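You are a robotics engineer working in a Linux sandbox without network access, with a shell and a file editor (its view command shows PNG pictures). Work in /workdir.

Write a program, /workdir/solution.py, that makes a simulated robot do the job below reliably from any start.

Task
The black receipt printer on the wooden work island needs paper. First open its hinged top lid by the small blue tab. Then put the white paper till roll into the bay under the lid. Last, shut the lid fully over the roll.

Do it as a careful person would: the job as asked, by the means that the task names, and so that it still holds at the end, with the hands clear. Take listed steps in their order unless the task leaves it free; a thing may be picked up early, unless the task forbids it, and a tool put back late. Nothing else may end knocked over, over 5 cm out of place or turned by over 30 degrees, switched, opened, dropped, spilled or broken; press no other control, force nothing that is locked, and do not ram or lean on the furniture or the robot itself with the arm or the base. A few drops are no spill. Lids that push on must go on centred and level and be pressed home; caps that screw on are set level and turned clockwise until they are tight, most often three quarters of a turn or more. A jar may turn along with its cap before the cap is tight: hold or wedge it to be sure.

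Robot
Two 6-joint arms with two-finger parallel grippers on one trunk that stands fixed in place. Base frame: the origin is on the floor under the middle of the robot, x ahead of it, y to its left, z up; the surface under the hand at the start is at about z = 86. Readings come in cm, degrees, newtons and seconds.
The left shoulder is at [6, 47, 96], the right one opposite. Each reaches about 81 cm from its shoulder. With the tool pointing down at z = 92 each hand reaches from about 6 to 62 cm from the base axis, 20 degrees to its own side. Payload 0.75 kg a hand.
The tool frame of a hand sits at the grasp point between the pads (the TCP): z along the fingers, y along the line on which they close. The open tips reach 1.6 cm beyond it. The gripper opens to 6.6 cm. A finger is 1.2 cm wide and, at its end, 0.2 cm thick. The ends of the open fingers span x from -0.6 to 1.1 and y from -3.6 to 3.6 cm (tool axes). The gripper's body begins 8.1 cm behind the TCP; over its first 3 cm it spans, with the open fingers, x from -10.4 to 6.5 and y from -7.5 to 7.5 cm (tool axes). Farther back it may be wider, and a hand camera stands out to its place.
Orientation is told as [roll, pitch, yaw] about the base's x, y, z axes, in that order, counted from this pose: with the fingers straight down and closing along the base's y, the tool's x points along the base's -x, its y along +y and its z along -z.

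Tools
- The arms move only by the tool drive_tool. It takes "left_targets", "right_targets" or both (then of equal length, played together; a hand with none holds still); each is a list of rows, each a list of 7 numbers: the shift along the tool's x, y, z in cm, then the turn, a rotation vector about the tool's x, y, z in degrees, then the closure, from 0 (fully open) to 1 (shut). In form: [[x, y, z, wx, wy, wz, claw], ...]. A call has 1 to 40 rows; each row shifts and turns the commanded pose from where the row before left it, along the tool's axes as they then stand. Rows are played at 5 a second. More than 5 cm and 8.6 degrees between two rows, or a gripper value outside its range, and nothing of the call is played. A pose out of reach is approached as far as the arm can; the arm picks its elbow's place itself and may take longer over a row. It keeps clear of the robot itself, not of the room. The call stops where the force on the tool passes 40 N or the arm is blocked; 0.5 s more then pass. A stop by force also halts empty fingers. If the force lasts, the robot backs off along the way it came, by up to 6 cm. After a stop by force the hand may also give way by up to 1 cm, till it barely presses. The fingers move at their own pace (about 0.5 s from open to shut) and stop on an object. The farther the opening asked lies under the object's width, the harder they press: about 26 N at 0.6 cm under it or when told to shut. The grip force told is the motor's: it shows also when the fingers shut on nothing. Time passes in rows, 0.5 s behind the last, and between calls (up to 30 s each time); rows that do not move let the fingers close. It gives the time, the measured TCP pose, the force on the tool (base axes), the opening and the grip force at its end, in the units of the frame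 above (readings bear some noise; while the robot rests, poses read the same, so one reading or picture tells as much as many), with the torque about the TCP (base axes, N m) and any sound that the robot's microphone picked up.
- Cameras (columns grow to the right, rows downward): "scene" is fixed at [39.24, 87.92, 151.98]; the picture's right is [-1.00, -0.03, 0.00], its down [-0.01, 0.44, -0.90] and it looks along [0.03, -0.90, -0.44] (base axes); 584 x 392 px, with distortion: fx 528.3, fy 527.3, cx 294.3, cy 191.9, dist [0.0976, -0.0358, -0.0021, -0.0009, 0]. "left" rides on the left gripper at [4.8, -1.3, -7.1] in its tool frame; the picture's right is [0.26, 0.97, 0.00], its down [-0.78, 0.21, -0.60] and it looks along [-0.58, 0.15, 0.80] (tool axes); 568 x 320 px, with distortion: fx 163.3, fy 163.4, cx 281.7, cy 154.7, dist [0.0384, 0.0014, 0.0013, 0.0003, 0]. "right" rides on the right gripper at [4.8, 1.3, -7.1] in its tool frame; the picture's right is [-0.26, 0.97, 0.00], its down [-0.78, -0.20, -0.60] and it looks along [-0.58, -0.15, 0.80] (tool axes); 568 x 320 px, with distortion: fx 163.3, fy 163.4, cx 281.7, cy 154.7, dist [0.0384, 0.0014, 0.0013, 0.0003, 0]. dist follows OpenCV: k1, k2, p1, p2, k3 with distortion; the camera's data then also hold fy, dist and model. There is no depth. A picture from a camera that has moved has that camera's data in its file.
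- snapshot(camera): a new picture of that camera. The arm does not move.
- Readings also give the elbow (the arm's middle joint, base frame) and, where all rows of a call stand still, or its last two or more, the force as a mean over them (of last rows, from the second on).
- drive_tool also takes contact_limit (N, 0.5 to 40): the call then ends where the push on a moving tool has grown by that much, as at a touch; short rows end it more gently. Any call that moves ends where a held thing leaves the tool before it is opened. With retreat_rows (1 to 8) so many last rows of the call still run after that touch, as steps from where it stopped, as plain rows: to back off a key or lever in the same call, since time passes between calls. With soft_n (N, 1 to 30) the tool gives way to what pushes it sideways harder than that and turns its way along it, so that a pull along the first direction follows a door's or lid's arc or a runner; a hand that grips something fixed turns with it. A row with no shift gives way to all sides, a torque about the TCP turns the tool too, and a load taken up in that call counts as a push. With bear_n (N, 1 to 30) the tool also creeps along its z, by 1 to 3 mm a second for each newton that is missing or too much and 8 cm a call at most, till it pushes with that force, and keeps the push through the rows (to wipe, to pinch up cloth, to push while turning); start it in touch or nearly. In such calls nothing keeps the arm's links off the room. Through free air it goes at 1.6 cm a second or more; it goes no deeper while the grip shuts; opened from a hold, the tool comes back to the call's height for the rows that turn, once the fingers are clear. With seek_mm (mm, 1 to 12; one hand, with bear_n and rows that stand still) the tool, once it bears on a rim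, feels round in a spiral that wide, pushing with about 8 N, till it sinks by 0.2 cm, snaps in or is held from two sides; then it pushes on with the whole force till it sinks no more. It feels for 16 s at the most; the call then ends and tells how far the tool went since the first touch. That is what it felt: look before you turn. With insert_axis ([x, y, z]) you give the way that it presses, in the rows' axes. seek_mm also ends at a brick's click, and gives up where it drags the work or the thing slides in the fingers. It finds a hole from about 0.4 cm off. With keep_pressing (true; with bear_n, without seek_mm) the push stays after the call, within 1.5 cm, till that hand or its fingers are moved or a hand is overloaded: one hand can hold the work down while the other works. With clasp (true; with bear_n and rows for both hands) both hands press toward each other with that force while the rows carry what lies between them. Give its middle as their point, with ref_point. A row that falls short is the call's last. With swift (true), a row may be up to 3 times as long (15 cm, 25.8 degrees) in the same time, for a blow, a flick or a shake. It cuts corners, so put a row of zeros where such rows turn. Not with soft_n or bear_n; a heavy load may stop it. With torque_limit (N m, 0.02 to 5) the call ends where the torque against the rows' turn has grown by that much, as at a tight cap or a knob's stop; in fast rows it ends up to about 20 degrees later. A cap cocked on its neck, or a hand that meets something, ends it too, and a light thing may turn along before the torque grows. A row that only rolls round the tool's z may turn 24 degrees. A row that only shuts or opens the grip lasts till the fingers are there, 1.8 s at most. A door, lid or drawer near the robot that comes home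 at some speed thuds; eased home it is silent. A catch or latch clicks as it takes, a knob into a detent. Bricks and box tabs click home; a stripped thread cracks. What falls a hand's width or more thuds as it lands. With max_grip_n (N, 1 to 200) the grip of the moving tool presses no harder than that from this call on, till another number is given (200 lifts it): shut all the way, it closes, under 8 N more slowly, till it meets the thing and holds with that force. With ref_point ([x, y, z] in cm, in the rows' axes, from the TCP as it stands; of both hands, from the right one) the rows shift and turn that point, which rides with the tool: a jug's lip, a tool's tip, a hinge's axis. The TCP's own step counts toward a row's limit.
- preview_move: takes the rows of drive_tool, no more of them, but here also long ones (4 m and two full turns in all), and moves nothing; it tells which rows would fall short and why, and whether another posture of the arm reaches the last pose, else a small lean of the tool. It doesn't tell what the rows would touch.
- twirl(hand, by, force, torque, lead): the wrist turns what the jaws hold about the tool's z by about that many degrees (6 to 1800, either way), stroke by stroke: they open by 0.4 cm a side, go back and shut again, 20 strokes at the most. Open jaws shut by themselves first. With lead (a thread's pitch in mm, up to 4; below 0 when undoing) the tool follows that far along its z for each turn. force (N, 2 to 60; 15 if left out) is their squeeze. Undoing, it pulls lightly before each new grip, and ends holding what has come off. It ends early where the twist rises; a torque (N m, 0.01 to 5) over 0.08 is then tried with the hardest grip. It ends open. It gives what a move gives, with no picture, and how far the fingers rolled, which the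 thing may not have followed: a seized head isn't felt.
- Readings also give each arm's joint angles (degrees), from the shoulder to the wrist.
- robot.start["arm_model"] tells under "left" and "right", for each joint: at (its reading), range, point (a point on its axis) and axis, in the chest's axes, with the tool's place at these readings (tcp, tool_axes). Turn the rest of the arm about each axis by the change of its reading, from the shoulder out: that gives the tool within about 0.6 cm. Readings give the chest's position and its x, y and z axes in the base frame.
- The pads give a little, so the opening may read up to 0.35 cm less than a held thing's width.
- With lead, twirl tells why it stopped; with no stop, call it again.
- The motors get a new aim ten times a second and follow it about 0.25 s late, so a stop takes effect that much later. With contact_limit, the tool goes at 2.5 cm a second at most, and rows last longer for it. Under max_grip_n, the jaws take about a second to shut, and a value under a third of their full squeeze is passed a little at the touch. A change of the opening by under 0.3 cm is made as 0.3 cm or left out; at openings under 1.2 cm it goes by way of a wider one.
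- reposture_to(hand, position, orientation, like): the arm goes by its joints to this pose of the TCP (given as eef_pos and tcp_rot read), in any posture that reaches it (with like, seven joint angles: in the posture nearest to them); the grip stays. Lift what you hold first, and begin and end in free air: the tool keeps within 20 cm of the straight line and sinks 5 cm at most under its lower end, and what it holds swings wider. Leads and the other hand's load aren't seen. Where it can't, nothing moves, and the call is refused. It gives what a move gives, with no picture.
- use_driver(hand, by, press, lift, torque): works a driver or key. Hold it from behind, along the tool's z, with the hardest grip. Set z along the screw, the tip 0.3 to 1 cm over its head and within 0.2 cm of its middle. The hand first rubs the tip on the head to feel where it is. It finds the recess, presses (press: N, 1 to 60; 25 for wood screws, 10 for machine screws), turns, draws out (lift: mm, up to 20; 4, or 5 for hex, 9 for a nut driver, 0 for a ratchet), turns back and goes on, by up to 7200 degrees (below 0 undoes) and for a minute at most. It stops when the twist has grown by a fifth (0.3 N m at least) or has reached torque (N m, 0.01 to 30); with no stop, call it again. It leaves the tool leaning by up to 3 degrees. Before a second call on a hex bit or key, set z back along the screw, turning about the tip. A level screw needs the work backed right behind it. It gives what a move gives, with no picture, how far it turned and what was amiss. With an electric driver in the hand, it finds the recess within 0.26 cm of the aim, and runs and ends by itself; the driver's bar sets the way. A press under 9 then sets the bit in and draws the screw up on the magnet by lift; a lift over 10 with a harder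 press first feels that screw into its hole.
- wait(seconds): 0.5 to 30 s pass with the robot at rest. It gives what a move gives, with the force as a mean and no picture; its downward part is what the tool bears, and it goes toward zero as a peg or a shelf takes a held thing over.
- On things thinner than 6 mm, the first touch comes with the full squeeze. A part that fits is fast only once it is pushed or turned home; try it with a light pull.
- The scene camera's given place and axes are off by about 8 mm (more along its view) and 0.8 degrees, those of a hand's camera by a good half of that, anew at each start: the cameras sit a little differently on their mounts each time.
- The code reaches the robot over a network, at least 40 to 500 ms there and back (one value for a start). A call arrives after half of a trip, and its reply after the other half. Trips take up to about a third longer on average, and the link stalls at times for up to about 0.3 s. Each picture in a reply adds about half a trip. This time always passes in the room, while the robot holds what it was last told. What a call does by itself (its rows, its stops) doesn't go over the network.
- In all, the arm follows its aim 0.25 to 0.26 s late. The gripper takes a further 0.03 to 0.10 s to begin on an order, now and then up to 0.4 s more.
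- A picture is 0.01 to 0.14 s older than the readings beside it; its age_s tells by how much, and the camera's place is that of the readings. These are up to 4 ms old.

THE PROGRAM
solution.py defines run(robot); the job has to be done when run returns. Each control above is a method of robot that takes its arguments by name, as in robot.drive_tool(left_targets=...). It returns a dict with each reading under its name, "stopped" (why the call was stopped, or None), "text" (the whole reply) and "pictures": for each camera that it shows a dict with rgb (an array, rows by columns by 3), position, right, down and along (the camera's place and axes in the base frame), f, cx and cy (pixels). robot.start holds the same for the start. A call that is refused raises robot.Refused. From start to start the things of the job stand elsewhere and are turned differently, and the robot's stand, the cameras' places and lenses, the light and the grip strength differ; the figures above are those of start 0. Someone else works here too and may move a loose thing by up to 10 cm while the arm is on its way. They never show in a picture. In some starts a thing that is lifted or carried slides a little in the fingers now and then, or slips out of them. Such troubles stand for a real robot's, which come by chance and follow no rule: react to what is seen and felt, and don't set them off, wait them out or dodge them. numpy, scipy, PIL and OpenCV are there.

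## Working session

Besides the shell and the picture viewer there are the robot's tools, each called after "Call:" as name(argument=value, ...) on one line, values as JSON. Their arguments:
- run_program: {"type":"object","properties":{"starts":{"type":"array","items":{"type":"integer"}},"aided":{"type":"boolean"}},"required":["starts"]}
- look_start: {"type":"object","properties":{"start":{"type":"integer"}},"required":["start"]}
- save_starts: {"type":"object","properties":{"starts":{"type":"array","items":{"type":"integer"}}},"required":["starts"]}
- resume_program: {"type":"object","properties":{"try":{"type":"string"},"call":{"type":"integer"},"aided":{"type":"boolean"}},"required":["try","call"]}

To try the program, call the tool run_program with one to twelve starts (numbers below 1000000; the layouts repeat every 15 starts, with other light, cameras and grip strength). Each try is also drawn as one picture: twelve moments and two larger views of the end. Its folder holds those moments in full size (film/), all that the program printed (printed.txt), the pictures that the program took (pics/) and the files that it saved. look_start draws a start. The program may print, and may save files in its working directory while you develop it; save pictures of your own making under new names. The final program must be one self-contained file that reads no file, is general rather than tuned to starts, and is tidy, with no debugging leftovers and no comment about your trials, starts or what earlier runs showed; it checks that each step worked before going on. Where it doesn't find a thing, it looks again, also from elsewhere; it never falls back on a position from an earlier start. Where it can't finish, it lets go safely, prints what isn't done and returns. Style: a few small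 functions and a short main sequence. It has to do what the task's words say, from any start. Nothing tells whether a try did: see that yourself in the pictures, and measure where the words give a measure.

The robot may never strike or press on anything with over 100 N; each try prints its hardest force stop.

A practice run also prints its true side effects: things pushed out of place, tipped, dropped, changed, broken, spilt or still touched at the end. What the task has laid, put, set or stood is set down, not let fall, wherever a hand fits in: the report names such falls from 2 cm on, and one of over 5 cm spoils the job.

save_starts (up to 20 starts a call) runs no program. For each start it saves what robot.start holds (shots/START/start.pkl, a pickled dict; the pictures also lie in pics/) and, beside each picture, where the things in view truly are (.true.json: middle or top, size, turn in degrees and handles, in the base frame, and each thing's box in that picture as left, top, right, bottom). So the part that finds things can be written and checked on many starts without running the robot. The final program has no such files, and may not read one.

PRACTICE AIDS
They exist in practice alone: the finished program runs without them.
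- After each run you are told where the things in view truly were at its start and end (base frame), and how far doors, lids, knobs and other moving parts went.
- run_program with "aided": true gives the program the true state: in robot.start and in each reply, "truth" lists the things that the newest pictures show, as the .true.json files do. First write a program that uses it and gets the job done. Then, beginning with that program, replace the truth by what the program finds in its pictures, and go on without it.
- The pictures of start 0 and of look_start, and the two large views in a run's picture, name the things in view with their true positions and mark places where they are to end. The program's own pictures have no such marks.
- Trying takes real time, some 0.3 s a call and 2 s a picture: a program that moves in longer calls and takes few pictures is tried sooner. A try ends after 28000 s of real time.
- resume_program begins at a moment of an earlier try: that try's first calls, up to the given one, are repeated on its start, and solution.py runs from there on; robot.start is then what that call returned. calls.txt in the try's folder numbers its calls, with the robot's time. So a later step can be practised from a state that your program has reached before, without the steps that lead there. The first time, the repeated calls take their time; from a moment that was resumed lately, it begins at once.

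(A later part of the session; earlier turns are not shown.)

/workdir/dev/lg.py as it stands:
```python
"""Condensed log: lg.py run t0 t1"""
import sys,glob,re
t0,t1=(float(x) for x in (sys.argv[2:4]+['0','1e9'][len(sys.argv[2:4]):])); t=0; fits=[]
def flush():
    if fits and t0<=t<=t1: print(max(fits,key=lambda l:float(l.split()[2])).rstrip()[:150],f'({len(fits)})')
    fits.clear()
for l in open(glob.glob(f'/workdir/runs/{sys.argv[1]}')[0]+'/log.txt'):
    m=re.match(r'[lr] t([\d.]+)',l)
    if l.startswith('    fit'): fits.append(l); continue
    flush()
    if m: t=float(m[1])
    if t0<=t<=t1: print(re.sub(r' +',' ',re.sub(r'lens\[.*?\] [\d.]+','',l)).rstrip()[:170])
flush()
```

```bash
cd /workdir && python3 dev/lg.py 020_start6 55 215 | cut -c1-150
```

```text
r t56.2 nhome goal[ 31.4 -47.4 116.2 0. 0. 0. ] err[ 0.61 0.03 -0.52] F[11. 1. 7.] o6.58 q[ 90. -0. 109.]
l t59.7 nhome goal[ 31.3 47.6 116.6 0. 0. 0. ] err[ 0.46 -0.06 -1.02] F[ 2. -1. -6.] o6.61 q[ 92. 0. 108.]
 scene #4 lid:92.7[65.9, 10.7, 103.2] roll:[42.9, -11.6, 88.8]0
    fit prin 0.83 at[66.39 10.8  95.19] d[-0.03 -0.09 -0.  ] r[ 0.  -0.  -1.6] lid 91.3 (1)
 scene #5 lid:92.7[65.9, 10.7, 103.2] roll:[42.9, -11.6, 88.8]0
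    fit roll 0.91 at[ 43.72 -11.37  88.73] d[ 0.01 -0.07  0.09] r[-0. -0. -0.] lid 0.0 (2)
r t65.0 n17 goal[ 37.3 -17.7 103.2 0. 24. 0. ] err[-0.17 -0.27 -0.61] F[-7. -9. -4.] o6.58 q[104. -3. 56.]
 look right #6 lid:92.7[65.9, 10.7, 103.2] roll:[42.9, -11.6, 88.8]0
    fit prin 0.86 at[67.24 10.59 95.22] d[-0.22  0.92  0.97] r[ 0.2 -0.2 -0.6] lid 92.2 (12)
 cal right skew[ 2.6 0.9 -1. ] shift[ 0.85 -0.46 0.37] change[-0.54 -0.06 0.15]
    fit roll 0.91 at[ 43.34 -11.96  89.3 ] d[-0.19 -0.14  0.66] r[0. 0. 0.] lid 0.0 (1)
r t68.4 nhome goal[ 30.8 -47.5 116.4 0. 0. 0. ] err[ 0.42 0.02 -1. ] F[ 2. 1. -8.] o6.58 q[ 92. -0. 108.]
l t74.6 n27 goal[ 41.1 -8.2 101.9 0. 40.2 0. ] err[-0.27 0.11 -0.71] F[-12. 23. -5.] o6.61 q[57. -2. 48.]
 look left #7 lid:92.7[65.9, 10.7, 103.2] roll:[42.9, -11.6, 88.8]0
    fit roll 0.89 at[ 43.73 -10.6   89.11] d[ 0.39  1.36 -0.19] r[-0. -0. -0.] lid 0.0 (1)
l t76.8 n5 goal[41.4 -6.9 96.7 0. 40.2 0. ] err[ 0.02 -0.11 -0.7 ] F[ 14. -24. 0.] o6.61 q[67. -2. 38.]
 look left #8 lid:92.7[65.9, 10.7, 103.2] roll:[42.9, -11.6, 88.8]0
    fit roll 0.91 at[ 43.8  -10.7   89.06] d[ 0.07 -0.1  -0.04] r[-0.  0. -0.] lid 0.0 (1)
l t79.3 n6 goal[41.5 -7. 91.6 0. 40.2 0. ] err[ 0.11 -0.07 -0.19] F[ 3. -5. 6.] o6.61 q[71. -2. 31.]
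l t80.5 n2 goal[41.5 -7. 91.6 0. 40.2 0. ] err[ 0.1 0.04 -0.13] F[ 14. -24. -2.] o6.61 q[71. -1. 31.]
 look left #9 lid:92.7[65.9, 10.7, 103.2] roll:[42.9, -11.6, 88.8]0
    fit roll 0.91 at[ 43.97 -10.84  89.  ] d[ 0.16 -0.14 -0.07] r[-0.  0. -0.] lid 0.0 (1)
l t82.2 n2 goal[42.2 -8. 91.6 0. 40.2 0. ] err[-0.07 -0.23 0.23] F[-12. 19. 1.] o6.61 q[67. -2. 32.]
l t83.5 n2 goal[42.2 -8. 91.6 0. 40.2 0. ] err[ 0.03 0.2 -0.15] F[ 15. -25. -2.] o6.61 q[68. -1. 32.]
l t84.6 n2 goal[42.2 -8. 91.6 0. 40.2 0. ] err[ 0.18 -0.16 0.13] F[-14. 21. -1.] o6.61 q[67. -2. 32.]
l t85.8 n2 goal[42.2 -8. 91.6 0. 40.2 0. ] err[-0.06 -0.03 -0.09] F[ 16. -24. -3.] o6.61 q[67. -2. 32.]
l t88.0 n7 goal[ 43.8 -10.5 91.6 0. 40.2 0. ] err[-0.17 0.03 0.08] F[-15. 25. -1.] o6.61 q[55. -2. 37.]
l t89.6 n3 goal[ 43.8 -10.5 91.6 0. 40.2 0. ] err[-0.16 -0.02 0.08] F[-16. 25. 0.] o6.09 q[54. -2. 38.]
l t91.8 n7 goal[ 43.8 -10.5 95.1 0. 40.4 0. ] err[-0.11 -0.02 -0.24] F[ -0. 1. -11.] o6.09 q[51. -2. 43.]
!!! FAILED the left arm stopped: stopped in row 15 (left hand): the held thing left the tool; the commanded pose is now the measured one
l t96.1 n20 goal[ 44.5 10.3 101.7 -3.3 40.2 0. ] err[-0.43 -5.93 -1.91] F[ 2. -3. 2.] o0.0 q[89. 1. 32.] ['stopped in row 15 (left hand): the held thi
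l t98.8 n9 goal[ 41.2 8. 105.1 -2.4 40.3 0. ] err[ 0.06 -0.09 1.35] F[ 12. -16. 1.] o0.0 q[93. 2. 38.]
l t99.9 n2 goal[ 41.2 8. 106. -2.4 40.3 0. ] err[ 0.07 -0.04 1.43] F[ 0. -2. -11.] o0.0 q[92. 1. 40.]
l t101.8 n3 goal[ 41.2 8. 106. -2.4 40.3 0. ] err[ 0.13 -0.06 1.74] F[ 4. -4. -4.] o6.61 q[91. 1. 40.]
l t104.1 nhome goal[ 31.3 47.6 116.6 0. 0. 0. ] err[ 0.48 -0.08 -0.93] F[ 4. -1. -7.] o6.61 q[ 91. 0. 108.]
 scene #10 lid:92.7[65.9, 10.7, 103.2] roll:[41.8, 0.7, 88.8]0
    fit roll 0.88 at[42.64  0.92 88.73] d[ 0.03 -0.07  0.09] r[-0. -0. -0.] lid 0.0 (2)
l t109.5 n20 goal[ 37.2 8.1 103.2 0. 24. 0. ] err[ 0.11 0.15 -0.32] F[-9. 13. -5.] o6.61 q[86. -2. 59.]
 look left #11 lid:92.7[65.9, 10.7, 103.2] roll:[41.8, 0.7, 88.8]0
    fit prin 0.85 at[66.63 11.81 95.49] d[0.23 1.02 0.3 ] r[ 1.6 -0.5  0.5] lid 91.2 (9)
 cal left skew[-3.1 -0.1 0.9] shift[1.12 0. 0.66] change[-0.19 -0.58 0.05]
    fit roll 0.91 at[42.35  0.95 89.37] d[-0.23  0.18  0.73] r[-0.  0. -0.] lid 0.0 (1)
l t112.0 n3 goal[ 39.9 4.1 102.1 0. 26. 0. ] err[-0.06 -0.07 -0.14] F[-11. 15. -6.] o6.61 q[77. -3. 59.]
 look left #12 lid:92.7[65.9, 10.7, 103.2] roll:[41.8, 0.7, 88.8]0
    fit roll 0.90 at[42.4   0.92 89.45] d[ 0.05 -0.03  0.09] r[-0.  0. -0.] lid 0.0 (1)
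l t114.1 n4 goal[40. 4.1 97.2 0. 26. 0. ] err[-0.08 0.01 0.02] F[ 1. -2. 8.] o6.61 q[83. -4. 50.]
 look left #13 lid:92.7[65.9, 10.7, 103.2] roll:[34.2, -0.8, 88.8]0
    fit roll 0.85 at[36.01 -0.38 89.63] d[0.84 0.   0.99] r[-0.  0. -0.] lid 0.0 (2)
!!! FAILED the roll is not where it was
l t117.5 n10 goal[ 38.1 6.5 103.5 0. 26. 0. ] err[ 0.01 -0.06 0.1 ] F[ 2. 0. -10.] o6.61 q[83. -4. 58.]
l t118.7 n2 goal[ 38.1 6.5 106. 0. 26. 0. ] err[ 0.08 -0.05 0.25] F[ 1. -0. -10.] o6.61 q[78. -4. 63.]
l t120.1 n3 goal[ 38.1 6.5 106. 0. 26. 0. ] err[ 0.04 -0.08 0.39] F[ 1. -1. -10.] o6.61 q[78. -4. 63.]
l t122.2 nhome goal[ 31.1 47. 116.7 0. 0. 0. ] err[ 0.71 -0.05 -0.54] F[13. -1. 9.] o6.61 q[ 90. -0. 109.]
 scene #14 lid:92.7[65.9, 10.7, 103.2] roll:[33.0, -1.1, 88.8]0
    fit roll 0.91 at[33.84 -0.9  88.76] d[-0.02 -0.04  0.13] r[ 0. -0. -0.] lid 0.0 (2)
r t127.6 n20 goal[ 29.3 -8.7 103.2 0. 24. 0. ] err[-0.03 -0.37 -0.42] F[ -6. -12. -3.] o6.58 q[98. -4. 56.]
 look right #15 lid:92.7[65.9, 10.7, 103.2] roll:[33.0, -1.1, 88.8]0
    fit prin 0.89 at[66.51 10.68 95.04] d[-2.62  4.96 -0.7 ] r[1.9 1.6 4.8] lid 91.8 (6)
 cal right skew[ 4.2 0.3 -2.5] shift[ 1.25 -1.27 0.61] change[ 0.4 -0.81 0.23]
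    fit roll 0.91 at[33.66 -1.95 89.51] d[-0.23 -0.34  0.87] r[ 0.  0. -0.] lid 0.0 (1)
r t130.7 nhome goal[ 31.2 -48.3 116.6 0. 0. 0. ] err[ 0.44 0.04 -0.99] F[ 3. 2. -8.] o6.58 q[ 91. 0. 108.]
l t136.1 n23 goal[ 31.8 1.6 102.2 0. 26. 0. ] err[-0.04 0.26 -0.33] F[-8. 15. -4.] o6.61 q[84. -4. 57.]
 look left #16 lid:92.7[65.9, 10.7, 103.2] roll:[33.0, -1.1, 88.8]0
    fit roll 0.91 at[33.67 -0.76 89.5 ] d[ 0.01  1.19 -0.01] r[-0.  0. -0.] lid 0.0 (1)
l t138.1 n4 goal[31.7 2.7 97.2 0. 26. 0. ] err[ 0.14 -0.3 0.03] F[ 1. -3. 6.] o6.61 q[92. -4. 48.]
 look left #17 lid:92.7[65.9, 10.7, 103.2] roll:[33.0, -1.1, 88.8]0
    fit roll 0.91 at[33.84 -0.75 89.39] d[ 0.17  0.01 -0.11] r[-0.  0. -0.] lid 0.0 (1)
l t140.4 n5 goal[31.9 2.7 92.1 0. 26. 0. ] err[0.04 0.18 0.03] F[ 0. -4. 6.] o6.61 q[98. -4. 38.]
 look left #18 lid:92.7[65.9, 10.7, 103.2] roll:[33.0, -1.1, 88.8]0
    fit roll 0.90 at[34.05 -0.8  89.26] d[ 0.21 -0.05 -0.13] r[-0.  0. -0.] lid 0.0 (1)
l t142.0 n2 goal[32.6 1.8 92. 0. 26. 0. ] err[ 0.18 -0.24 0.06] F[-8. 16. -2.] o6.61 q[94. -4. 39.]
l t143.2 n2 goal[32.6 1.8 92. 0. 26. 0. ] err[ 0.03 0.15 -0.11] F[ 10. -17. -3.] o6.61 q[95. -4. 39.]
l t144.4 n2 goal[32.6 1.8 92. 0. 26. 0. ] err[ 0.01 -0.1 0.24] F[ 0. 1. -8.] o6.61 q[95. -4. 39.]
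l t145.6 n2 goal[32.6 1.8 92. 0. 26. 0. ] err[-0.06 0.05 0.05] F[ 8. -13. -4.] o6.61 q[95. -4. 39.]
l t147.8 n7 goal[34. -0.8 92. 0. 26. 0. ] err[-0.07 -0.1 0.23] F[-11. 17. -2.] o6.61 q[86. -3. 42.]
l t149.5 n3 goal[34. -0.8 92. 0. 26. 0. ] err[-0.01 -0.13 0.25] F[-6. 12. 1.] o6.12 q[86. -4. 42.]
l t151.7 n7 goal[34. -0.8 95.5 0. 26. 0. ] err[-0. 0.26 -0.53] F[ 0. 1. -12.] o6.12 q[84. -4. 48.]
!!! FAILED the left arm stopped: stopped in row 8 (left hand): the held thing left the tool; the commanded pose is now the measured one
l t154.5 n16 goal[ 44.9 10. 102. -3.9 26. 0. ] err[-6.22 -6.07 -3.74] F[ 0. -0. 0.] o0.0 q[84. -2. 51.] ['stopped in row 8 (left hand): the held thing
l t157.7 n12 goal[ 36.9 6.4 104.5 -1.7 26. 0. ] err[-0.1 0.15 0.85] F[ 1. 0. -10.] o0.0 q[84. -3. 59.]
l t158.7 n1 goal[ 36.9 6.4 106. -1.7 26. 0. ] err[-0.13 0.19 0.82] F[ 0. -0. -10.] o0.0 q[82. -3. 61.]
l t160.5 n3 goal[ 36.9 6.4 106. -1.7 26. 0. ] err[-0.11 0.18 1. ] F[ 0. -1. -9.] o6.58 q[81. -3. 62.]
l t162.6 nhome goal[ 31.1 47. 116.7 0. 0. 0. ] err[ 0.69 -0.08 -0.54] F[14. -1. 9.] o6.58 q[ 90. -0. 109.]
 scene #19 lid:92.7[65.9, 10.7, 103.2] roll:[35.6, 1.5, 88.8]0
    fit roll 0.89 at[36.44  1.67 88.73] d[ 0.01 -0.02  0.1 ] r[-0. -0. -0.] lid 0.0 (2)
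l t167.9 n20 goal[ 31.6 9.2 103.2 0. 24. 0. ] err[-0.29 0.25 -0.27] F[-8. 14. -4.] o6.58 q[98. -4. 57.]
 look left #20 lid:92.7[65.9, 10.7, 103.2] roll:[35.6, 1.5, 88.8]0
    fit prin 0.84 at[66.54 10.87 95.  ] d[ 0.15  0.08 -0.18] r[-0.4  0.2 -0.2] lid 91.3 (5)
 cal left skew[-2.6 0.1 0.6] shift[ 0.95 -0.23 0.7 ] change[-0.17 -0.23 0.05]
    fit roll 0.91 at[36.15  1.65 89.39] d[-0.26  0.24  0.76] r[-0.  0. -0.] lid 0.0 (1)
l t170.0 n3 goal[ 34. 5. 102.1 0. 26. 0. ] err[-0.18 0.21 -0.27] F[-9. 14. -3.] o6.58 q[89. -3. 55.]
 look left #21 lid:92.7[65.9, 10.7, 103.2] roll:[35.6, 1.5, 88.8]0
    fit roll 0.89 at[36.11  1.64 89.55] d[-0.04 -0.01  0.16] r[-0.  0. -0.] lid 0.0 (1)
l t172.1 n4 goal[33.9 5. 97.3 0. 26. 0. ] err[ 0.07 -0.2 0.19] F[ 2. -4. 7.] o6.58 q[94. -3. 46.]
 look left #22 lid:92.7[65.9, 10.7, 103.2] roll:[35.6, 1.5, 88.8]0
    fit roll 0.86 at[36.25  1.6  89.43] d[ 0.14 -0.04 -0.12] r[-0.  0. -0.] lid 0.0 (1)
l t174.3 n5 goal[34.1 5. 92.2 0. 26. 0. ] err[-0.14 0.05 -0.05] F[ 1. -3. 7.] o6.58 q[100. -3. 38.]
 look left #23 lid:92.7[65.9, 10.7, 103.2] roll:[35.6, 1.5, 88.8]0
    fit roll 0.88 at[36.43  1.53 89.33] d[ 0.18 -0.08 -0.1 ] r[-0.  0. -0.] lid 0.0 (1)
l t176.1 n2 goal[34.8 4. 92.1 0. 26. 0. ] err[ 0.14 -0.07 0.16] F[-10. 14. -2.] o6.58 q[97. -3. 38.]
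l t177.3 n2 goal[34.8 4. 92.1 0. 26. 0. ] err[-0.07 0.17 -0.34] F[ 1. -2. 5.] o6.58 q[98. -3. 38.]
l t178.5 n2 goal[34.8 4. 92.1 0. 26. 0. ] err[ 0.14 -0.26 0.13] F[-9. 14. -1.] o6.58 q[97. -3. 38.]
l t179.7 n2 goal[34.8 4. 92.1 0. 26. 0. ] err[-0.09 0.07 -0.11] F[ 10. -17. -2.] o6.58 q[98. -3. 38.]
l t181.9 n7 goal[36.4 1.5 92.1 0. 26. 0. ] err[-0.09 -0.1 0.13] F[-10. 16. -2.] o6.58 q[89. -3. 41.]
l t183.5 n3 goal[36.4 1.5 92.1 0. 26. 0. ] err[-0.13 -0.15 0.1 ] F[-7. 12. 0.] o6.12 q[89. -3. 41.]
l t185.5 n6 goal[36.4 1.5 95.6 0. 26. 0. ] err[-0.05 0.19 -0.35] F[ -1. 0. -12.] o6.12 q[86. -3. 46.]
l t188.8 n12 goal[ 44.7 9.9 101.8 -4.1 26. 0. ] err[-0.11 0.05 -0.33] F[ -1. 0. -11.] o6.09 q[81. -1. 56.]
 look left #24 lid:92.7[65.9, 10.7, 103.2] roll:[43.9, 10.1, 98.1]1
    fit prin 0.79 at[66.57 10.68 95.24] d[ 0.18 -0.11  0.06] r[-0.3  0.8  0.3] lid 92.0 (7)
 cal left skew[-2. -0.2 0.8] shift[ 0.69 -0.04 0.35] change[-0.26 0.19 -0.35]
l t193.1 n13 goal[ 58.3 10.2 101.5 -4.1 32.9 0. ] err[ 0.01 0.07 -0.28] F[-25. 18. -9.] o6.09 q[51. 1. 60.]
l t194.1 n1 goal[ 58.3 10.2 101.5 -4.1 32.9 0. ] err[ 0.15 -0. 0.03] F[-25. 18. -9.] o6.09 q[50. 1. 60.]
 look left #25 lid:92.7[65.9, 10.7, 103.2] roll:[58.2, 10.0, 98.6]7
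    fit roll 0.82 at[58.7   9.99 98.78] d[-0.02 -0.01 -0.04] r[ 0.1  0.1 -0. ] lid 0.0 (6)
 cal left skew[-1.9 -0.5 0.3] shift[0.78 0. 0.31] change[ 0.1 0.04 -0.04]
l t197.1 n7 goal[58.5 10.1 97. -4.1 29. 0. ] err[0.02 0.17 0.23] F[ 5. -2. 6.] o6.09 q[51. 0. 60.]
l t198.1 n1 goal[58.5 10.1 97. -4.1 29. 0. ] err[-0.06 0.08 -0.3 ] F[-11. 9. -1.] o6.09 q[51. 0. 60.]
l t199.3 n2 goal[58.5 10.1 97. -4.1 29. 0. ] err[ 0.11 -0.15 0.21] F[-26. 19. -8.] o6.09 q[49. 0. 61.]
l t200.5 n2 goal[58.5 10.1 97. -4.1 29. 0. ] err[-0.07 -0.02 -0.4 ] F[ 29. -21. 2.] o6.09 q[51. 0. 61.]
l t201.7 n2 goal[58.5 10.1 97. -4.1 29. 0. ] err[-0.02 -0.14 0.14] F[ -2. 2. -10.] o6.09 q[50. 0. 61.]
 look left #26 lid:92.7[65.9, 10.7, 103.2] roll:[58.0, 9.8, 94.1]2
    fit roll 0.72 at[58.58  9.9  94.36] d[0.03 0.02 0.04] r[-0.1 -0.  -0. ] lid 0.0 (1)
l t204.0 n5 goal[58.5 10. 93.9 -4.1 26. 0. ] err[ 0.04 -0.06 0.15] F[-27. 18. -6.] o6.09 q[49. 0. 62.]
l t206.0 n6 goal[58.5 10. 92.6 -4.1 26. 0. ] err[ 0.13 -0.18 0.77] F[11. -7. 12.] o6.09 q[50. -0. 60.]
l t208.2 n3 goal[58.5 10. 92.6 -4.1 26. 0. ] err[ 0.13 -0.25 0.8 ] F[ 9. -5. 4.] o6.61 q[50. -0. 60.]
l t211.5 n13 goal[ 58.5 10. 101.6 -4.1 34.1 0. ] err[ 0.04 -0.2 0.21] F[ -2. 0. -10.] o6.61 q[49. 1. 60.]
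l t213.3 n5 goal[ 51.4 16.1 103.2 0. 24. 0. ] err[ 0.16 -0.2 0.6 ] F[ 20. -13. 3.] o6.61 q[69. -2. 66.]
 look left #27 lid:92.7[65.9, 10.7, 103.2] roll:[58.1, 9.8, 90.3]1
    fit prin 0.83 at[66.06 10.74 95.54] d[-0.49 -2.66  1.35] r[-7.9 -1.3 -1.8] lid 94.0 (15)
 cal left skew[-2.2 0.5 1. ] shift[1.29 0.12 0.22] change[ 0.51 0.12 -0.09]
    fit roll 0.82 at[58.72 10.05 90.43] d[-1.07  0.77  1.79] r[-0. -0. -0.] lid 0.0 (1)
```

View /workdir/runs/020_start6/film.png

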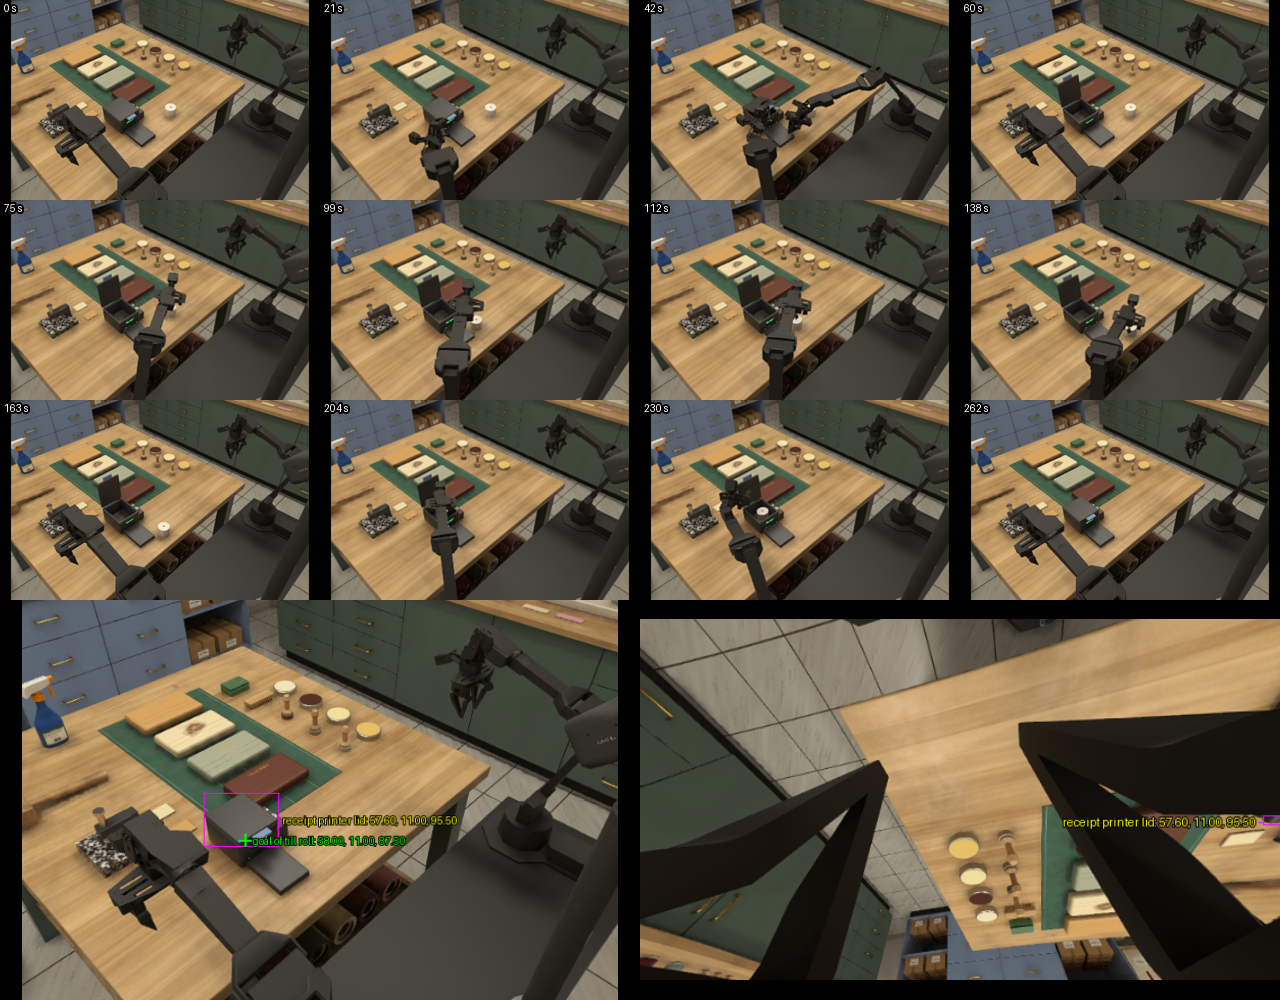

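Call:
run_program(starts=[1,2,4,7,8,9,10,11,12,13,14], aided=true)

```text
start 1: the program ran to its end; ended at 201 s after 101 calls; force stops 0; side effects: none; picture: runs/021_start1/film.png
truly, at the start (base frame, cm): receipt printer lid middle [57.6, 5.9, 95.5], turned to -0.0 degrees (shut 0.0, open 95.0); till roll middle [46.8, -20.0, 88.8], turned -84.0 degrees
truly, at the end (base frame, cm): receipt printer lid middle [57.6, 6.0, 95.5], turned to -0.0 degrees (shut 0.0, open 95.0); till roll middle [58.2, 4.8, 90.3], turned -52.0 degrees; receipt roll bay top [58.0, 6.0, 87.5], turned -91.0 degrees
truly, parts that move: receipt printer lid turns from 0 (shut) to 95 (open) degrees: -0 at the start, -0 to 92.4 on the way, -0 at the end; receipt print button slides from 0 (shut) to 3 (open) mm: -0 at the start, -0 to -0 on the way, -0 at the end; maker stamp slides from 0 (shut) to 16 (open) mm: -0 at the start, -0 to -0 on the way, -0 at the end
The roll is in the bay and the lid is shut.

start 2: the program ran to its end; ended at 227 s after 119 calls; force stops 0; side effects: none; picture: runs/021_start2/film.png
truly, at the start (base frame, cm): receipt printer lid middle [57.6, 5.9, 95.5], turned to -0.0 degrees (shut 0.0, open 95.0); till roll middle [51.4, -23.6, 88.8], turned 62.0 degrees
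truly, at the end (base frame, cm): receipt printer lid middle [57.6, 5.9, 95.5], turned to -0.0 degrees (shut 0.0, open 95.0); till roll middle [58.2, 4.9, 90.6], turned -133.0 degrees; receipt roll bay top [58.0, 5.9, 87.5], turned -91.0 degrees
truly, parts that move: receipt printer lid turns from 0 (shut) to 95 (open) degrees: -0 at the start, -0 to 94.1 on the way, -0 at the end; receipt print button slides from 0 (shut) to 3 (open) mm: -0 at the start, -0 to -0 on the way, -0 at the end; maker stamp slides from 0 (shut) to 16 (open) mm: -0 at the start, -0 to -0 on the way, -0 at the end
load_roll: the left arm stopped: stopped in row 11 (left hand): the held thing left the tool; the commanded pose is now the measured one
The roll is in the bay and the lid is shut.

start 4: the program ran to its end; ended at 232 s after 121 calls; force stops 0; side effects: none; picture: runs/021_start4/film.png
truly, at the start (base frame, cm): receipt printer lid middle [57.6, 5.9, 95.5], turned to -0.0 degrees (shut 0.0, open 95.0); till roll middle [53.4, -22.7, 88.8], turned -15.0 degrees
truly, at the end (base frame, cm): receipt printer lid middle [57.6, 5.9, 95.5], turned to -0.0 degrees (shut 0.0, open 95.0); till roll middle [58.1, 4.7, 90.3], turned 31.0 degrees; receipt roll bay top [58.0, 5.9, 87.5], turned -91.0 degrees
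truly, parts that move: receipt printer lid turns from 0 (shut) to 95 (open) degrees: -0 at the start, -0 to 92.4 on the way, -0 at the end; receipt print button slides from 0 (shut) to 3 (open) mm: -0 at the start, -0 to -0 on the way, -0 at the end; maker stamp slides from 0 (shut) to 16 (open) mm: -0 at the start, -0 to -0 on the way, -0 at the end
load_roll: the roll is not where it was
The roll is in the bay and the lid is shut.

start 7: the program ran to its end; ended at 189 s after 101 calls; force stops 0; side effects: none; picture: runs/021_start7/film.png
truly, at the start (base frame, cm): receipt printer lid middle [57.6, 10.9, 95.5], turned to -0.0 degrees (shut 0.0, open 95.0); till roll middle [51.0, -11.9, 88.8], turned 48.0 degrees
truly, at the end (base frame, cm): receipt printer lid middle [57.6, 11.0, 95.5], turned to -0.0 degrees (shut 0.0, open 95.0); till roll middle [57.8, 10.1, 90.3], turned 80.0 degrees; receipt roll bay top [58.0, 11.0, 87.5], turned -92.0 degrees
truly, parts that move: receipt printer lid turns from 0 (shut) to 95 (open) degrees: -0 at the start, -0 to 94 on the way, -0 at the end; receipt print button slides from 0 (shut) to 3 (open) mm: -0 at the start, -0 to -0 on the way, -0 at the end; maker stamp slides from 0 (shut) to 16 (open) mm: -0 at the start, -0 to -0 on the way, -0 at the end
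The roll is in the bay and the lid is shut.

start 8: the program ran to its end; ended at 198 s after 93 calls; force stops 0; side effects: none; picture: runs/021_start8/film.png
truly, at the start (base frame, cm): receipt printer lid middle [57.6, 5.9, 95.5], turned to -0.0 degrees (shut 0.0, open 95.0); till roll middle [38.8, -22.9, 88.8], turned 38.0 degrees
truly, at the end (base frame, cm): receipt printer lid middle [57.6, 6.0, 95.5], turned to -0.0 degrees (shut 0.0, open 95.0); till roll middle [57.9, 7.9, 90.3], turned 69.0 degrees; receipt roll bay top [58.0, 6.0, 87.5], turned -91.0 degrees
truly, parts that move: receipt printer lid turns from 0 (shut) to 95 (open) degrees: -0 at the start, -0 to 92.6 on the way, -0 at the end; receipt print button slides from 0 (shut) to 3 (open) mm: -0 at the start, -0 to -0 on the way, -0 at the end; maker stamp slides from 0 (shut) to 16 (open) mm: -0 at the start, -0 to -0 on the way, -0 at the end
The roll is in the bay and the lid is shut.

start 9: the program ran to its end; ended at 184 s after 104 calls; force stops 0; side effects: none; picture: runs/021_start9/film.png
truly, at the start (base frame, cm): receipt printer lid middle [57.6, 5.9, 95.5], turned to -0.0 degrees (shut 0.0, open 95.0); till roll middle [43.8, -22.6, 88.8], turned -95.0 degrees
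truly, at the end (base frame, cm): receipt printer lid middle [57.6, 6.0, 95.5], turned to -0.0 degrees (shut 0.0, open 95.0); till roll middle [57.8, 4.8, 90.3], turned -51.0 degrees; receipt roll bay top [58.0, 5.9, 87.5], turned -91.0 degrees
truly, parts that move: receipt printer lid turns from 0 (shut) to 95 (open) degrees: -0 at the start, -0 to 93.6 on the way, -0 at the end; receipt print button slides from 0 (shut) to 3 (open) mm: -0 at the start, -0 to -0 on the way, -0 at the end; maker stamp slides from 0 (shut) to 16 (open) mm: -0 at the start, -0 to -0 on the way, -0 at the end
The roll is in the bay and the lid is shut.

start 10: the program ran to its end; ended at 190 s after 97 calls; force stops 0; side effects: none; picture: runs/021_start10/film.png
truly, at the start (base frame, cm): receipt printer lid middle [57.6, 15.9, 95.5], turned to -0.0 degrees (shut 0.0, open 95.0); till roll middle [49.4, -16.6, 88.8], turned 7.0 degrees
truly, at the end (base frame, cm): receipt printer lid middle [57.6, 15.9, 95.5], turned to -0.0 degrees (shut 0.0, open 95.0); till roll middle [57.6, 15.2, 90.3], turned 39.0 degrees; receipt roll bay top [58.0, 15.9, 87.5], turned -91.0 degrees
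truly, parts that move: receipt printer lid turns from 0 (shut) to 95 (open) degrees: -0 at the start, -0 to 93.2 on the way, -0 at the end; receipt print button slides from 0 (shut) to 3 (open) mm: -0 at the start, -0 to -0 on the way, -0 at the end; maker stamp slides from 0 (shut) to 16 (open) mm: -0 at the start, -0 to -0 on the way, -0 at the end
The roll is in the bay and the lid is shut.

start 11: the program ran to its end; ended at 304 s after 148 calls; force stops 0; side effects: none; picture: runs/021_start11/film.png
truly, at the start (base frame, cm): receipt printer lid middle [57.6, 5.9, 95.5], turned to -0.0 degrees (shut 0.0, open 95.0); till roll middle [45.1, -17.1, 88.8], turned 77.0 degrees
truly, at the end (base frame, cm): receipt printer lid middle [57.6, 5.9, 95.5], turned to -0.0 degrees (shut 0.0, open 95.0); till roll middle [57.6, 4.7, 90.3], turned 108.0 degrees; receipt roll bay top [58.0, 5.9, 87.5], turned -91.0 degrees
truly, parts that move: receipt printer lid turns from 0 (shut) to 95 (open) degrees: -0 at the start, -0 to 94.6 on the way, -0 at the end; receipt print button slides from 0 (shut) to 3 (open) mm: -0 at the start, -0 to -0 on the way, -0 at the end; maker stamp slides from 0 (shut) to 16 (open) mm: -0 at the start, -0 to -0 on the way, -0 at the end
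load_roll: the left arm stopped: stopped in row 1 (left hand): the held thing left the tool; the commanded pose is now the measured one
load_roll: the left arm stopped: stopped in row 1 (left hand): the held thing left the tool; the commanded pose is now the measured one
The roll is in the bay and the lid is shut.

start 12: the program ran to its end; ended at 194 s after 109 calls; force stops 0; side effects: none; picture: runs/021_start12/film.png
truly, at the start (base frame, cm): receipt printer lid middle [62.6, 10.9, 95.5], turned to -0.0 degrees (shut 0.0, open 95.0); till roll middle [53.5, -22.0, 88.8], turned 86.0 degrees
truly, at the end (base frame, cm): receipt printer lid middle [62.6, 11.0, 95.5], turned to -0.0 degrees (shut 0.0, open 95.0); till roll middle [63.2, 9.4, 90.3], turned 114.0 degrees; receipt roll bay top [63.0, 11.0, 87.5], turned -92.0 degrees
truly, parts that move: receipt printer lid turns from 0 (shut) to 95 (open) degrees: -0 at the start, -0 to 93.1 on the way, -0 at the end; receipt print button slides from 0 (shut) to 3 (open) mm: -0 at the start, -0 to -0 on the way, -0 at the end; maker stamp slides from 0 (shut) to 16 (open) mm: -0 at the start, -0 to -0 on the way, -0 at the end
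load_roll: the roll is not where it was
The roll is in the bay and the lid is shut.

start 13: the program ran to its end; ended at 154 s after 79 calls; force stops 0; side effects: none; picture: runs/021_start13/film.png
truly, at the start (base frame, cm): receipt printer lid middle [57.6, 5.9, 95.5], turned to -0.0 degrees (shut 0.0, open 95.0); till roll middle [38.1, -11.4, 88.8], turned 3.0 degrees
truly, at the end (base frame, cm): receipt printer lid middle [57.6, 6.0, 95.5], turned to -0.0 degrees (shut 0.0, open 95.0); till roll middle [57.8, 4.9, 90.3], turned 23.0 degrees; receipt roll bay top [58.0, 6.0, 87.5], turned -91.0 degrees
truly, parts that move: receipt printer lid turns from 0 (shut) to 95 (open) degrees: -0 at the start, -0 to 94.4 on the way, -0 at the end; receipt print button slides from 0 (shut) to 3 (open) mm: -0 at the start, -0 to -0 on the way, -0 at the end; maker stamp slides from 0 (shut) to 16 (open) mm: -0 at the start, -0 to -0 on the way, -0 at the end
The roll is in the bay and the lid is shut.

start 14: the program ran to its end; ended at 212 s after 99 calls; force stops 0; side effects: none; picture: runs/021_start14/film.png
truly, at the start (base frame, cm): receipt printer lid middle [57.6, 5.9, 95.5], turned to -0.0 degrees (shut 0.0, open 95.0); till roll middle [37.8, -17.6, 88.8], turned 13.0 degrees
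truly, at the end (base frame, cm): receipt printer lid middle [57.6, 6.0, 95.5], turned to -0.0 degrees (shut 0.0, open 95.0); till roll middle [57.9, 5.2, 90.3], turned 40.0 degrees; receipt roll bay top [58.0, 5.9, 87.5], turned -91.0 degrees
truly, parts that move: receipt printer lid turns from 0 (shut) to 95 (open) degrees: -0 at the start, -0 to 93.3 on the way, -0 at the end; receipt print button slides from 0 (shut) to 3 (open) mm: -0 at the start, -0 to -0 on the way, -0 at the end; maker stamp slides from 0 (shut) to 16 (open) mm: -0 at the start, -0 to -0 on the way, -0 at the end
The roll is in the bay and the lid is shut.
```

```bash
cd /workdir && grep -n "FAILED" runs/021_*/log.txt | cut -c1-150; python3 dev/lg.py 021_start2 105 185 | cut -c1-150
```

```text
runs/021_start11/log.txt:134:!!! FAILED the left arm stopped: stopped in row 1 (left hand): the held thing left the tool; the commanded pose is now th
runs/021_start11/log.txt:170:!!! FAILED the left arm stopped: stopped in row 1 (left hand): the held thing left the tool; the commanded pose is now th
runs/021_start12/log.txt:79:!!! FAILED the roll is not where it was
runs/021_start2/log.txt:133:!!! FAILED the left arm stopped: stopped in row 11 (left hand): the held thing left the tool; the commanded pose is now th
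runs/021_start4/log.txt:101:!!! FAILED the roll is not where it was
l t105.1 n2 goal[38.6 -3.1 92. 0. 29.1 0. ] err[-0.08 0.17 -0.6 ] F[ 12. -19. -2.] o6.6 q[76. 1. 41.]
l t106.2 n2 goal[38.6 -3.1 92. 0. 29.1 0. ] err[ 0.27 -0.09 0.1 ] F[-2. 2. -9.] o6.6 q[75. 0. 41.]
l t107.3 n2 goal[38.6 -3.1 92. 0. 29.1 0. ] err[-0.04 -0.03 -0.14] F[ 10. -15. -4.] o6.6 q[76. 1. 41.]
l t109.3 n7 goal[40.3 -5.6 92. 0. 29.1 0. ] err[-0.09 -0. 0.09] F[-13. 20. -2.] o6.6 q[65. 0. 46.]
l t110.8 n3 goal[40.3 -5.6 92. 0. 29.1 0. ] err[-0.1 -0.15 0.13] F[-3. 6. 2.] o6.08 q[64. 1. 46.]
l t112.7 n6 goal[40.3 -5.6 95.5 0. 29.1 0. ] err[-0.09 -0.06 -0.5 ] F[ -1. -0. -10.] o6.08 q[61. 1. 51.]
!!! FAILED the left arm stopped: stopped in row 11 (left hand): the held thing left the tool; the commanded pose is now the measured one
l t116.0 n12 goal[ 43.2 5.2 102.1 0.1 29.1 0. ] err[-0.49 -1.66 -1.23] F[-3. 2. -1.] o0.0 q[75. 0. 52.] ['stopped in row 11 (left hand): the held thin
l t118.7 n10 goal[ 40.4 6.1 106.9 0.1 29.1 0. ] err[-0.05 0.15 1.45] F[-0. -1. -8.] o0.0 q[75. 1. 59.]
l t119.6 n1 goal[ 40.4 6.1 106.9 0.1 29.1 0. ] err[-0.07 0.13 1.53] F[ 0. -1. -8.] o0.0 q[75. 1. 59.]
l t121.2 n3 goal[ 40.4 6.1 106.9 0.1 29.1 0. ] err[-0.03 0.14 1.77] F[ 6. -8. -1.] o6.59 q[74. 1. 60.]
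l t123.1 nhome goal[ 29.4 46.8 116.6 0. 0. 0. ] err[ 0.59 -0.11 -0.53] F[12. -1. 8.] o6.59 q[ 90. -0. 109.]
 scene #15 lid:94.1[66.1, 5.8, 103.2] roll:[42.1, -4.8, 89.1]90
    fit prin 0.78 at[64.81  6.37 95.42] d[-0.02  0.   -0.  ] r[0.  0.  0.1] lid 93.6 (19)
r t129.4 n20 goal[ 35.7 -11.3 103.4 0. 24. 0. ] err[ 0.06 -0.22 0.23] F[ -8. -10. -3.] o6.6 q[99. -5. 52.]
 look right #16 lid:94.1[66.1, 5.8, 103.2] roll:[42.1, -4.8, 89.1]90
    fit prin 0.77 at[64.97  6.74 93.42] d[-2.35  4.83 -1.88] r[0.1 3.3 4.1] lid 94.9 (7)
 cal right skew[ 5.6 1.2 -1. ] shift[ 0.47 -1.22 0.41] change[ 0.19 -1.82 0.16]
    fit roll 0.76 at[41.78 -5.04 89.71] d[-0.5  -0.5   0.84] r[ 0.  -0.  28.9] lid 0.0 (19)
r t134.4 nhome goal[ 30.5 -48.2 116.4 0. 0. 0. ] err[ 0.45 0.07 -0.94] F[ 1. 2. -7.] o6.6 q[ 91. -0. 108.]
l t139.9 n24 goal[ 41.8 -1. 100.8 -36.1 29. 0. ] err[-0.05 0.04 -0.24] F[-16. 18. -7.] o6.59 q[56. 21. 67.]
 look left #17 lid:94.1[66.1, 5.8, 103.2] roll:[42.1, -4.8, 89.1]90
    fit roll 0.77 at[41.36 -4.52 89.94] d[-0.42  0.52  0.22] r[ 0.  -0.  -1.3] lid 0.0 (1)
l t141.8 n5 goal[ 41.5 -0.4 96. -37.4 29. 0. ] err[-0.23 -0.06 -0.32] F[ 2. -3. 6.] o6.59 q[65. 23. 59.]
 look left #18 lid:94.1[66.1, 5.8, 103.2] roll:[42.1, -4.8, 89.1]90
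    fit roll 0.77 at[41.55 -4.51 89.92] d[ 0.19  0.01 -0.01] r[ 0.  -0.   0.2] lid 0.0 (1)
l t143.2 n2 goal[ 41.7 -0.4 95.2 -37.4 29. 0. ] err[ 0.14 -0.25 0.37] F[-15. 16. -1.] o6.59 q[64. 23. 59.]
l t144.3 n2 goal[ 41.7 -0.4 95.2 -37.4 29. 0. ] err[ 0.14 0.23 -0.06] F[ 18. -19. 0.] o6.59 q[66. 23. 58.]
l t145.4 n2 goal[ 41.7 -0.4 95.2 -37.4 29. 0. ] err[ 0.07 0.09 -0.13] F[-14. 17. -1.] o6.59 q[66. 23. 58.]
 look left #19 lid:94.1[66.1, 5.8, 103.2] roll:[42.1, -4.8, 89.1]90
    fit roll 0.75 at[41.6  -4.53 89.99] d[ 0.04 -0.02  0.06] r[ 0.  -0.   0.1] lid 0.0 (1)
l t146.8 n2 goal[ 41.6 -4.4 95.2 -37.2 29. 0. ] err[ 0.01 -0.07 0.08] F[-18. 21. -4.] o6.59 q[52. 22. 63.]
l t149.5 n10 goal[ 41.6 -4.4 91. -37.2 29. 0. ] err[-0.13 0.18 -0.25] F[ 4. -4. 5.] o6.6 q[57. 23. 58.]
l t150.5 n2 goal[ 41.6 -4.4 91. -37.2 29. 0. ] err[ 0.26 -0.37 0.61] F[-18. 21. -2.] o6.6 q[55. 23. 58.]
l t151.6 n2 goal[ 41.6 -4.4 91. -37.2 29. 0. ] err[-0.19 0.23 -0.31] F[ 19. -22. -1.] o6.6 q[58. 23. 57.]
l t152.7 n2 goal[ 41.6 -4.4 91. -37.2 29. 0. ] err[ 0.25 -0.25 0. ] F[-17. 20. -3.] o6.59 q[55. 23. 58.]
l t153.8 n2 goal[ 41.6 -4.4 91. -37.2 29. 0. ] err[-0.12 0.02 -0.27] F[ 20. -22. -1.] o6.59 q[57. 23. 57.]
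l t155.4 n3 goal[ 41.6 -4.4 91. -37.2 29. 0. ] err[-0.1 0.11 -0.25] F[ 5. -6. -0.] o6.03 q[57. 23. 58.]
l t157.3 n6 goal[ 41.6 -4.4 94.5 -37.2 29. 0. ] err[-0.18 -0.04 -0.42] F[ -0. 0. -10.] o6.03 q[53. 22. 62.]
l t160.2 n11 goal[ 43.1 5.3 100. -0.4 29. 0. ] err[-0.05 0.03 -0.28] F[ 15. -16. 0.] o6.03 q[79. 1. 49.]
 look left #20 lid:94.1[66.1, 5.8, 103.2] roll:[43.7, 5.1, 98.3]89
    fit prin 0.83 at[64.8   6.27 95.89] d[-0.01 -0.11  0.46] r[-0.1 -0.5  0. ] lid 94.9 (5)
 cal left skew[ 0.3 2.2 -3. ] shift[-0.51 -0.13 0.29] change[ 0.04 0.11 -0.27]
l t164.3 n13 goal[ 57.2 6.2 100. -0.4 35.6 0. ] err[-0.33 0.05 0.1 ] F[-22. 18. -8.] o6.03 q[52. 0. 52.]
l t165.2 n1 goal[ 57.2 6.2 100. -0.4 35.6 0. ] err[ 0.15 -0.03 -0.07] F[-23. 17. -8.] o6.03 q[50. 1. 53.]
 look left #21 lid:94.1[66.1, 5.8, 103.2] roll:[58.1, 5.6, 98.8]82
    fit prin 0.87 at[64.42  6.13 95.61] d[-0.08 -0.01 -0.01] r[ 0.3  0.4 -0. ] lid 99.0 (7)
 cal left skew[ 0.6 0.3 -3.3] shift[-0.24 0.15 -0.09] change[ 0.27 0.28 -0.38]
l t168.2 n8 goal[57.1 6.2 95.4 -0.4 33.1 0. ] err[-0.1 0.13 -0.47] F[-7. 6. 0.] o6.03 q[51. 1. 54.]
l t169.3 n2 goal[57.1 6.2 95.4 -0.4 33.1 0. ] err[ 0.04 -0.11 -0.06] F[-16. 13. -4.] o6.03 q[50. 1. 54.]
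 look left #22 lid:94.1[66.1, 5.8, 103.2] roll:[57.6, 5.4, 94.6]86
    fit roll 0.56 at[57.44  5.96 94.55] d[ 0.01  0.03 -0.02] r[-0.2 -0.2  0. ] lid 0.0 (1)
l t171.0 n4 goal[57.1 6.2 92.5 -0.4 30.2 0. ] err[ 0.2 -0.27 0.63] F[-23. 18. -4.] o6.03 q[48. 1. 55.]
l t172.9 n6 goal[57.1 6.2 91.2 -0.4 30.2 0. ] err[ 0.31 -0.4 1.83] F[ 18. -14. 16.] o6.02 q[49. 1. 53.]
l t174.9 n3 goal[57.1 6.2 91.2 -0.4 30.2 0. ] err[ 0.35 -0.56 1.95] F[-2. -0. -1.] o6.57 q[49. 1. 53.]
l t178.0 n12 goal[ 57.1 6.2 100.2 -0.4 37.8 0. ] err[ 0.1 -0.26 0.43] F[-1. 1. -9.] o6.6 q[50. 1. 53.]
l t179.7 n5 goal[ 50.1 12. 103.4 0. 24. 0. ] err[ 0.24 -0.22 0.15] F[ 18. -15. 5.] o6.6 q[61. 1. 68.]
 look left #23 lid:94.1[66.1, 5.8, 103.2] roll:[58.2, 4.9, 90.6]89
    fit prin 0.74 at[65.14  6.13 95.15] d[ 0.33  0.69 -1.06] r[-0.4  0.5  3.1] lid 97.0 (15)
 cal left skew[ 0. 1.9 -2.6] shift[-0.28 0.46 0.63] change[-0.04 0.31 0.72]
    fit roll 0.69 at[57.38  5.71 90.88] d[-1.44  1.24  2.  ] r[  0.    0.  -38.3] lid 0.0 (14)
l t184.0 nhome goal[ 29.7 47.5 116.6 0. 0. 0. ] err[ 0.67 -0.15 -0.51] F[13. -1. 8.] o6.6 q[ 90. -0. 109.]
 scene #24 lid:94.1[66.1, 5.8, 103.2] roll:[58.2, 4.9, 90.6]89
    fit prin 0.77 at[64.78  6.38 95.42] d[-0.02  0.01 -0.  ] r[ 0.  -0.  -0.1] lid 93.6 (6)
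```

```bash
cd /workdir && python3 dev/lg.py 021_start8 112 160 | cut -c1-150
```

```text
l t113.3 n2 goal[38.8 -2.6 92.3 0. 32.9 0. ] err[ 0.05 -0.07 0.09] F[-11. 16. -2.] o6.61 q[77. -5. 38.]
l t115.3 n6 goal[40.5 -5.1 92.3 0. 32.9 0. ] err[0.17 0.03 0.07] F[-13. 18. -2.] o6.61 q[66. -5. 42.]
l t117.0 n3 goal[40.5 -5.1 92.3 0. 32.9 0. ] err[ 0.24 -0. 0.03] F[-10. 15. 0.] o6.08 q[66. -5. 43.]
l t119.0 n6 goal[40.5 -5.1 95.8 0. 32.9 0. ] err[-0.01 0.07 -0.49] F[ 2. -2. -11.] o6.08 q[62. -6. 48.]
l t122.1 n11 goal[ 43. 4.7 102.1 0.6 32.9 0. ] err[-0.17 -0.12 -0.46] F[ 14. -17. -1.] o6.08 q[76. -6. 49.]
 look left #15 lid:92.6[65.9, 5.8, 103.2] roll:[44.3, 4.7, 98.1]0
    fit roll 0.75 at[42.86  4.4  98.97] d[0.13 0.01 0.02] r[-0.6  0.9 -0. ] lid 0.0 (11)
 cal left skew[-4.1 1. 0.4] shift[-0.95 0.03 0.8 ] change[ 0.23 -0.01 -0.14]
l t126.9 n12 goal[ 56.3 5. 101.9 0.6 39.5 0. ] err[-0.25 -0. -0.31] F[-21. 17. -7.] o6.08 q[52. -6. 50.]
l t128.2 n1 goal[ 56.3 5. 101.9 0.6 39.5 0. ] err[ 0.13 -0.04 0.09] F[-10. 8. -2.] o6.08 q[50. -6. 51.]
 look left #16 lid:92.6[65.9, 5.8, 103.2] roll:[58.1, 5.0, 98.6]8
    fit roll 0.82 at[56.78  4.6  99.27] d[ 0.03 -0.02 -0.03] r[-0.1  0.2 -0. ] lid 0.0 (9)
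 cal left skew[-4.1 0.5 -0.2] shift[-0.83 0.22 0.65] change[ 0.12 0.18 -0.16]
l t131.5 n7 goal[56.4 4.9 97.3 0.6 36.1 0. ] err[-0.14 0.08 -0.56] F[-12. 9. 0.] o6.08 q[51. -6. 51.]
l t132.8 n2 goal[56.4 4.9 97.3 0.6 36.1 0. ] err[ 0.06 -0.27 0.38] F[-21. 18. -5.] o6.08 q[49. -6. 52.]
l t134.0 n2 goal[56.4 4.9 97.3 0.6 36.1 0. ] err[-0.04 -0.01 -0.6 ] F[ 24. -22. 1.] o6.08 q[51. -5. 51.]
l t135.2 n2 goal[56.4 4.9 97.3 0.6 36.1 0. ] err[ 0.16 -0.1 0.34] F[ 2. -2. -10.] o6.08 q[49. -6. 51.]
l t136.5 n2 goal[56.4 4.9 97.3 0.6 36.1 0. ] err[-0.06 0.12 -0.21] F[ 24. -19. -1.] o6.08 q[51. -6. 51.]
 look left #17 lid:92.6[65.9, 5.8, 103.2] roll:[57.7, 5.0, 93.9]4
    fit roll 0.74 at[56.46  4.79 94.41] d[-0.08  0.01  0.01] r[-1.4 -1.9  0.1] lid 0.0 (1)
l t138.9 n5 goal[56.6 4.8 94.3 0.6 33.4 0. ] err[0.02 0.02 0.1 ] F[-15. 13. -2.] o6.08 q[49. -5. 51.]
l t140.9 n6 goal[56.6 4.8 93. 0.6 33.4 0. ] err[0.11 0.01 0.57] F[ 11. -10. 13.] o6.08 q[50. -5. 50.]
l t142.6 n3 goal[56.6 4.8 93. 0.6 33.4 0. ] err[ 0.16 -0.07 0.64] F[ 13. -13. 13.] o6.38 q[51. -5. 49.]
l t146.0 n13 goal[ 56.6 4.8 102. 0.6 41.3 0. ] err[-0.06 0.04 0.5 ] F[ 9. -6. -4.] o6.61 q[50. -6. 50.]
l t147.9 n5 goal[ 49.8 11.3 103.6 0. 24. 0. ] err[ 0.19 -0.12 0.45] F[ 19. -17. 4.] o6.61 q[59. -5. 68.]
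 look left #18 lid:92.6[65.9, 5.8, 103.2] roll:[58.0, 4.8, 90.3]1
    fit prin 0.74 at[64.49  5.54 95.53] d[-0.4  -2.94  0.95] r[-8.6 -1.  -2.7] lid 94.2 (11)
 cal left skew[-4.1 2. 0.3] shift[-0.71 0.14 1.1 ] change[ 0.12 -0.07 0.45]
    fit roll 0.83 at[56.59  4.96 91.13] d[-1.37  1.13  2.07] r[-0. -0.  0.] lid 0.0 (1)
l t151.1 nhome goal[ 29.3 47.1 117.1 0. 0. 0. ] err[ 0.62 -0.04 -0.56] F[12. -2. 8.] o6.61 q[ 90. -0. 108.]
 scene #19 lid:92.6[65.9, 5.8, 103.2] roll:[58.0, 4.8, 90.3]1
    fit prin 0.88 at[64.41  5.57 95.61] d[-0.01  0.    0.  ] r[-0. -0. -0.] lid 92.0 (1)
l t156.4 n19 goal[ 50.6 18.7 107.6 -25. 45. 0. ] err[ 0.03 0.04 -0.3 ] F[-12. 7. -4.] o6.61 q[88. 26. 45.]
 look left #20 lid:92.6[65.9, 5.8, 103.2] roll:[58.0, 4.8, 90.3]1
    fit prin 0.80 at[63.83  5.16 95.33] d[-0.58 -0.4  -0.28] r[-0.2  0.5 -0.1] lid 93.4 (9)
 cal left skew[-3.2 1.4 -0. ] shift[-0.4 0.37 1.35] change[0.31 0.22 0.25]
```

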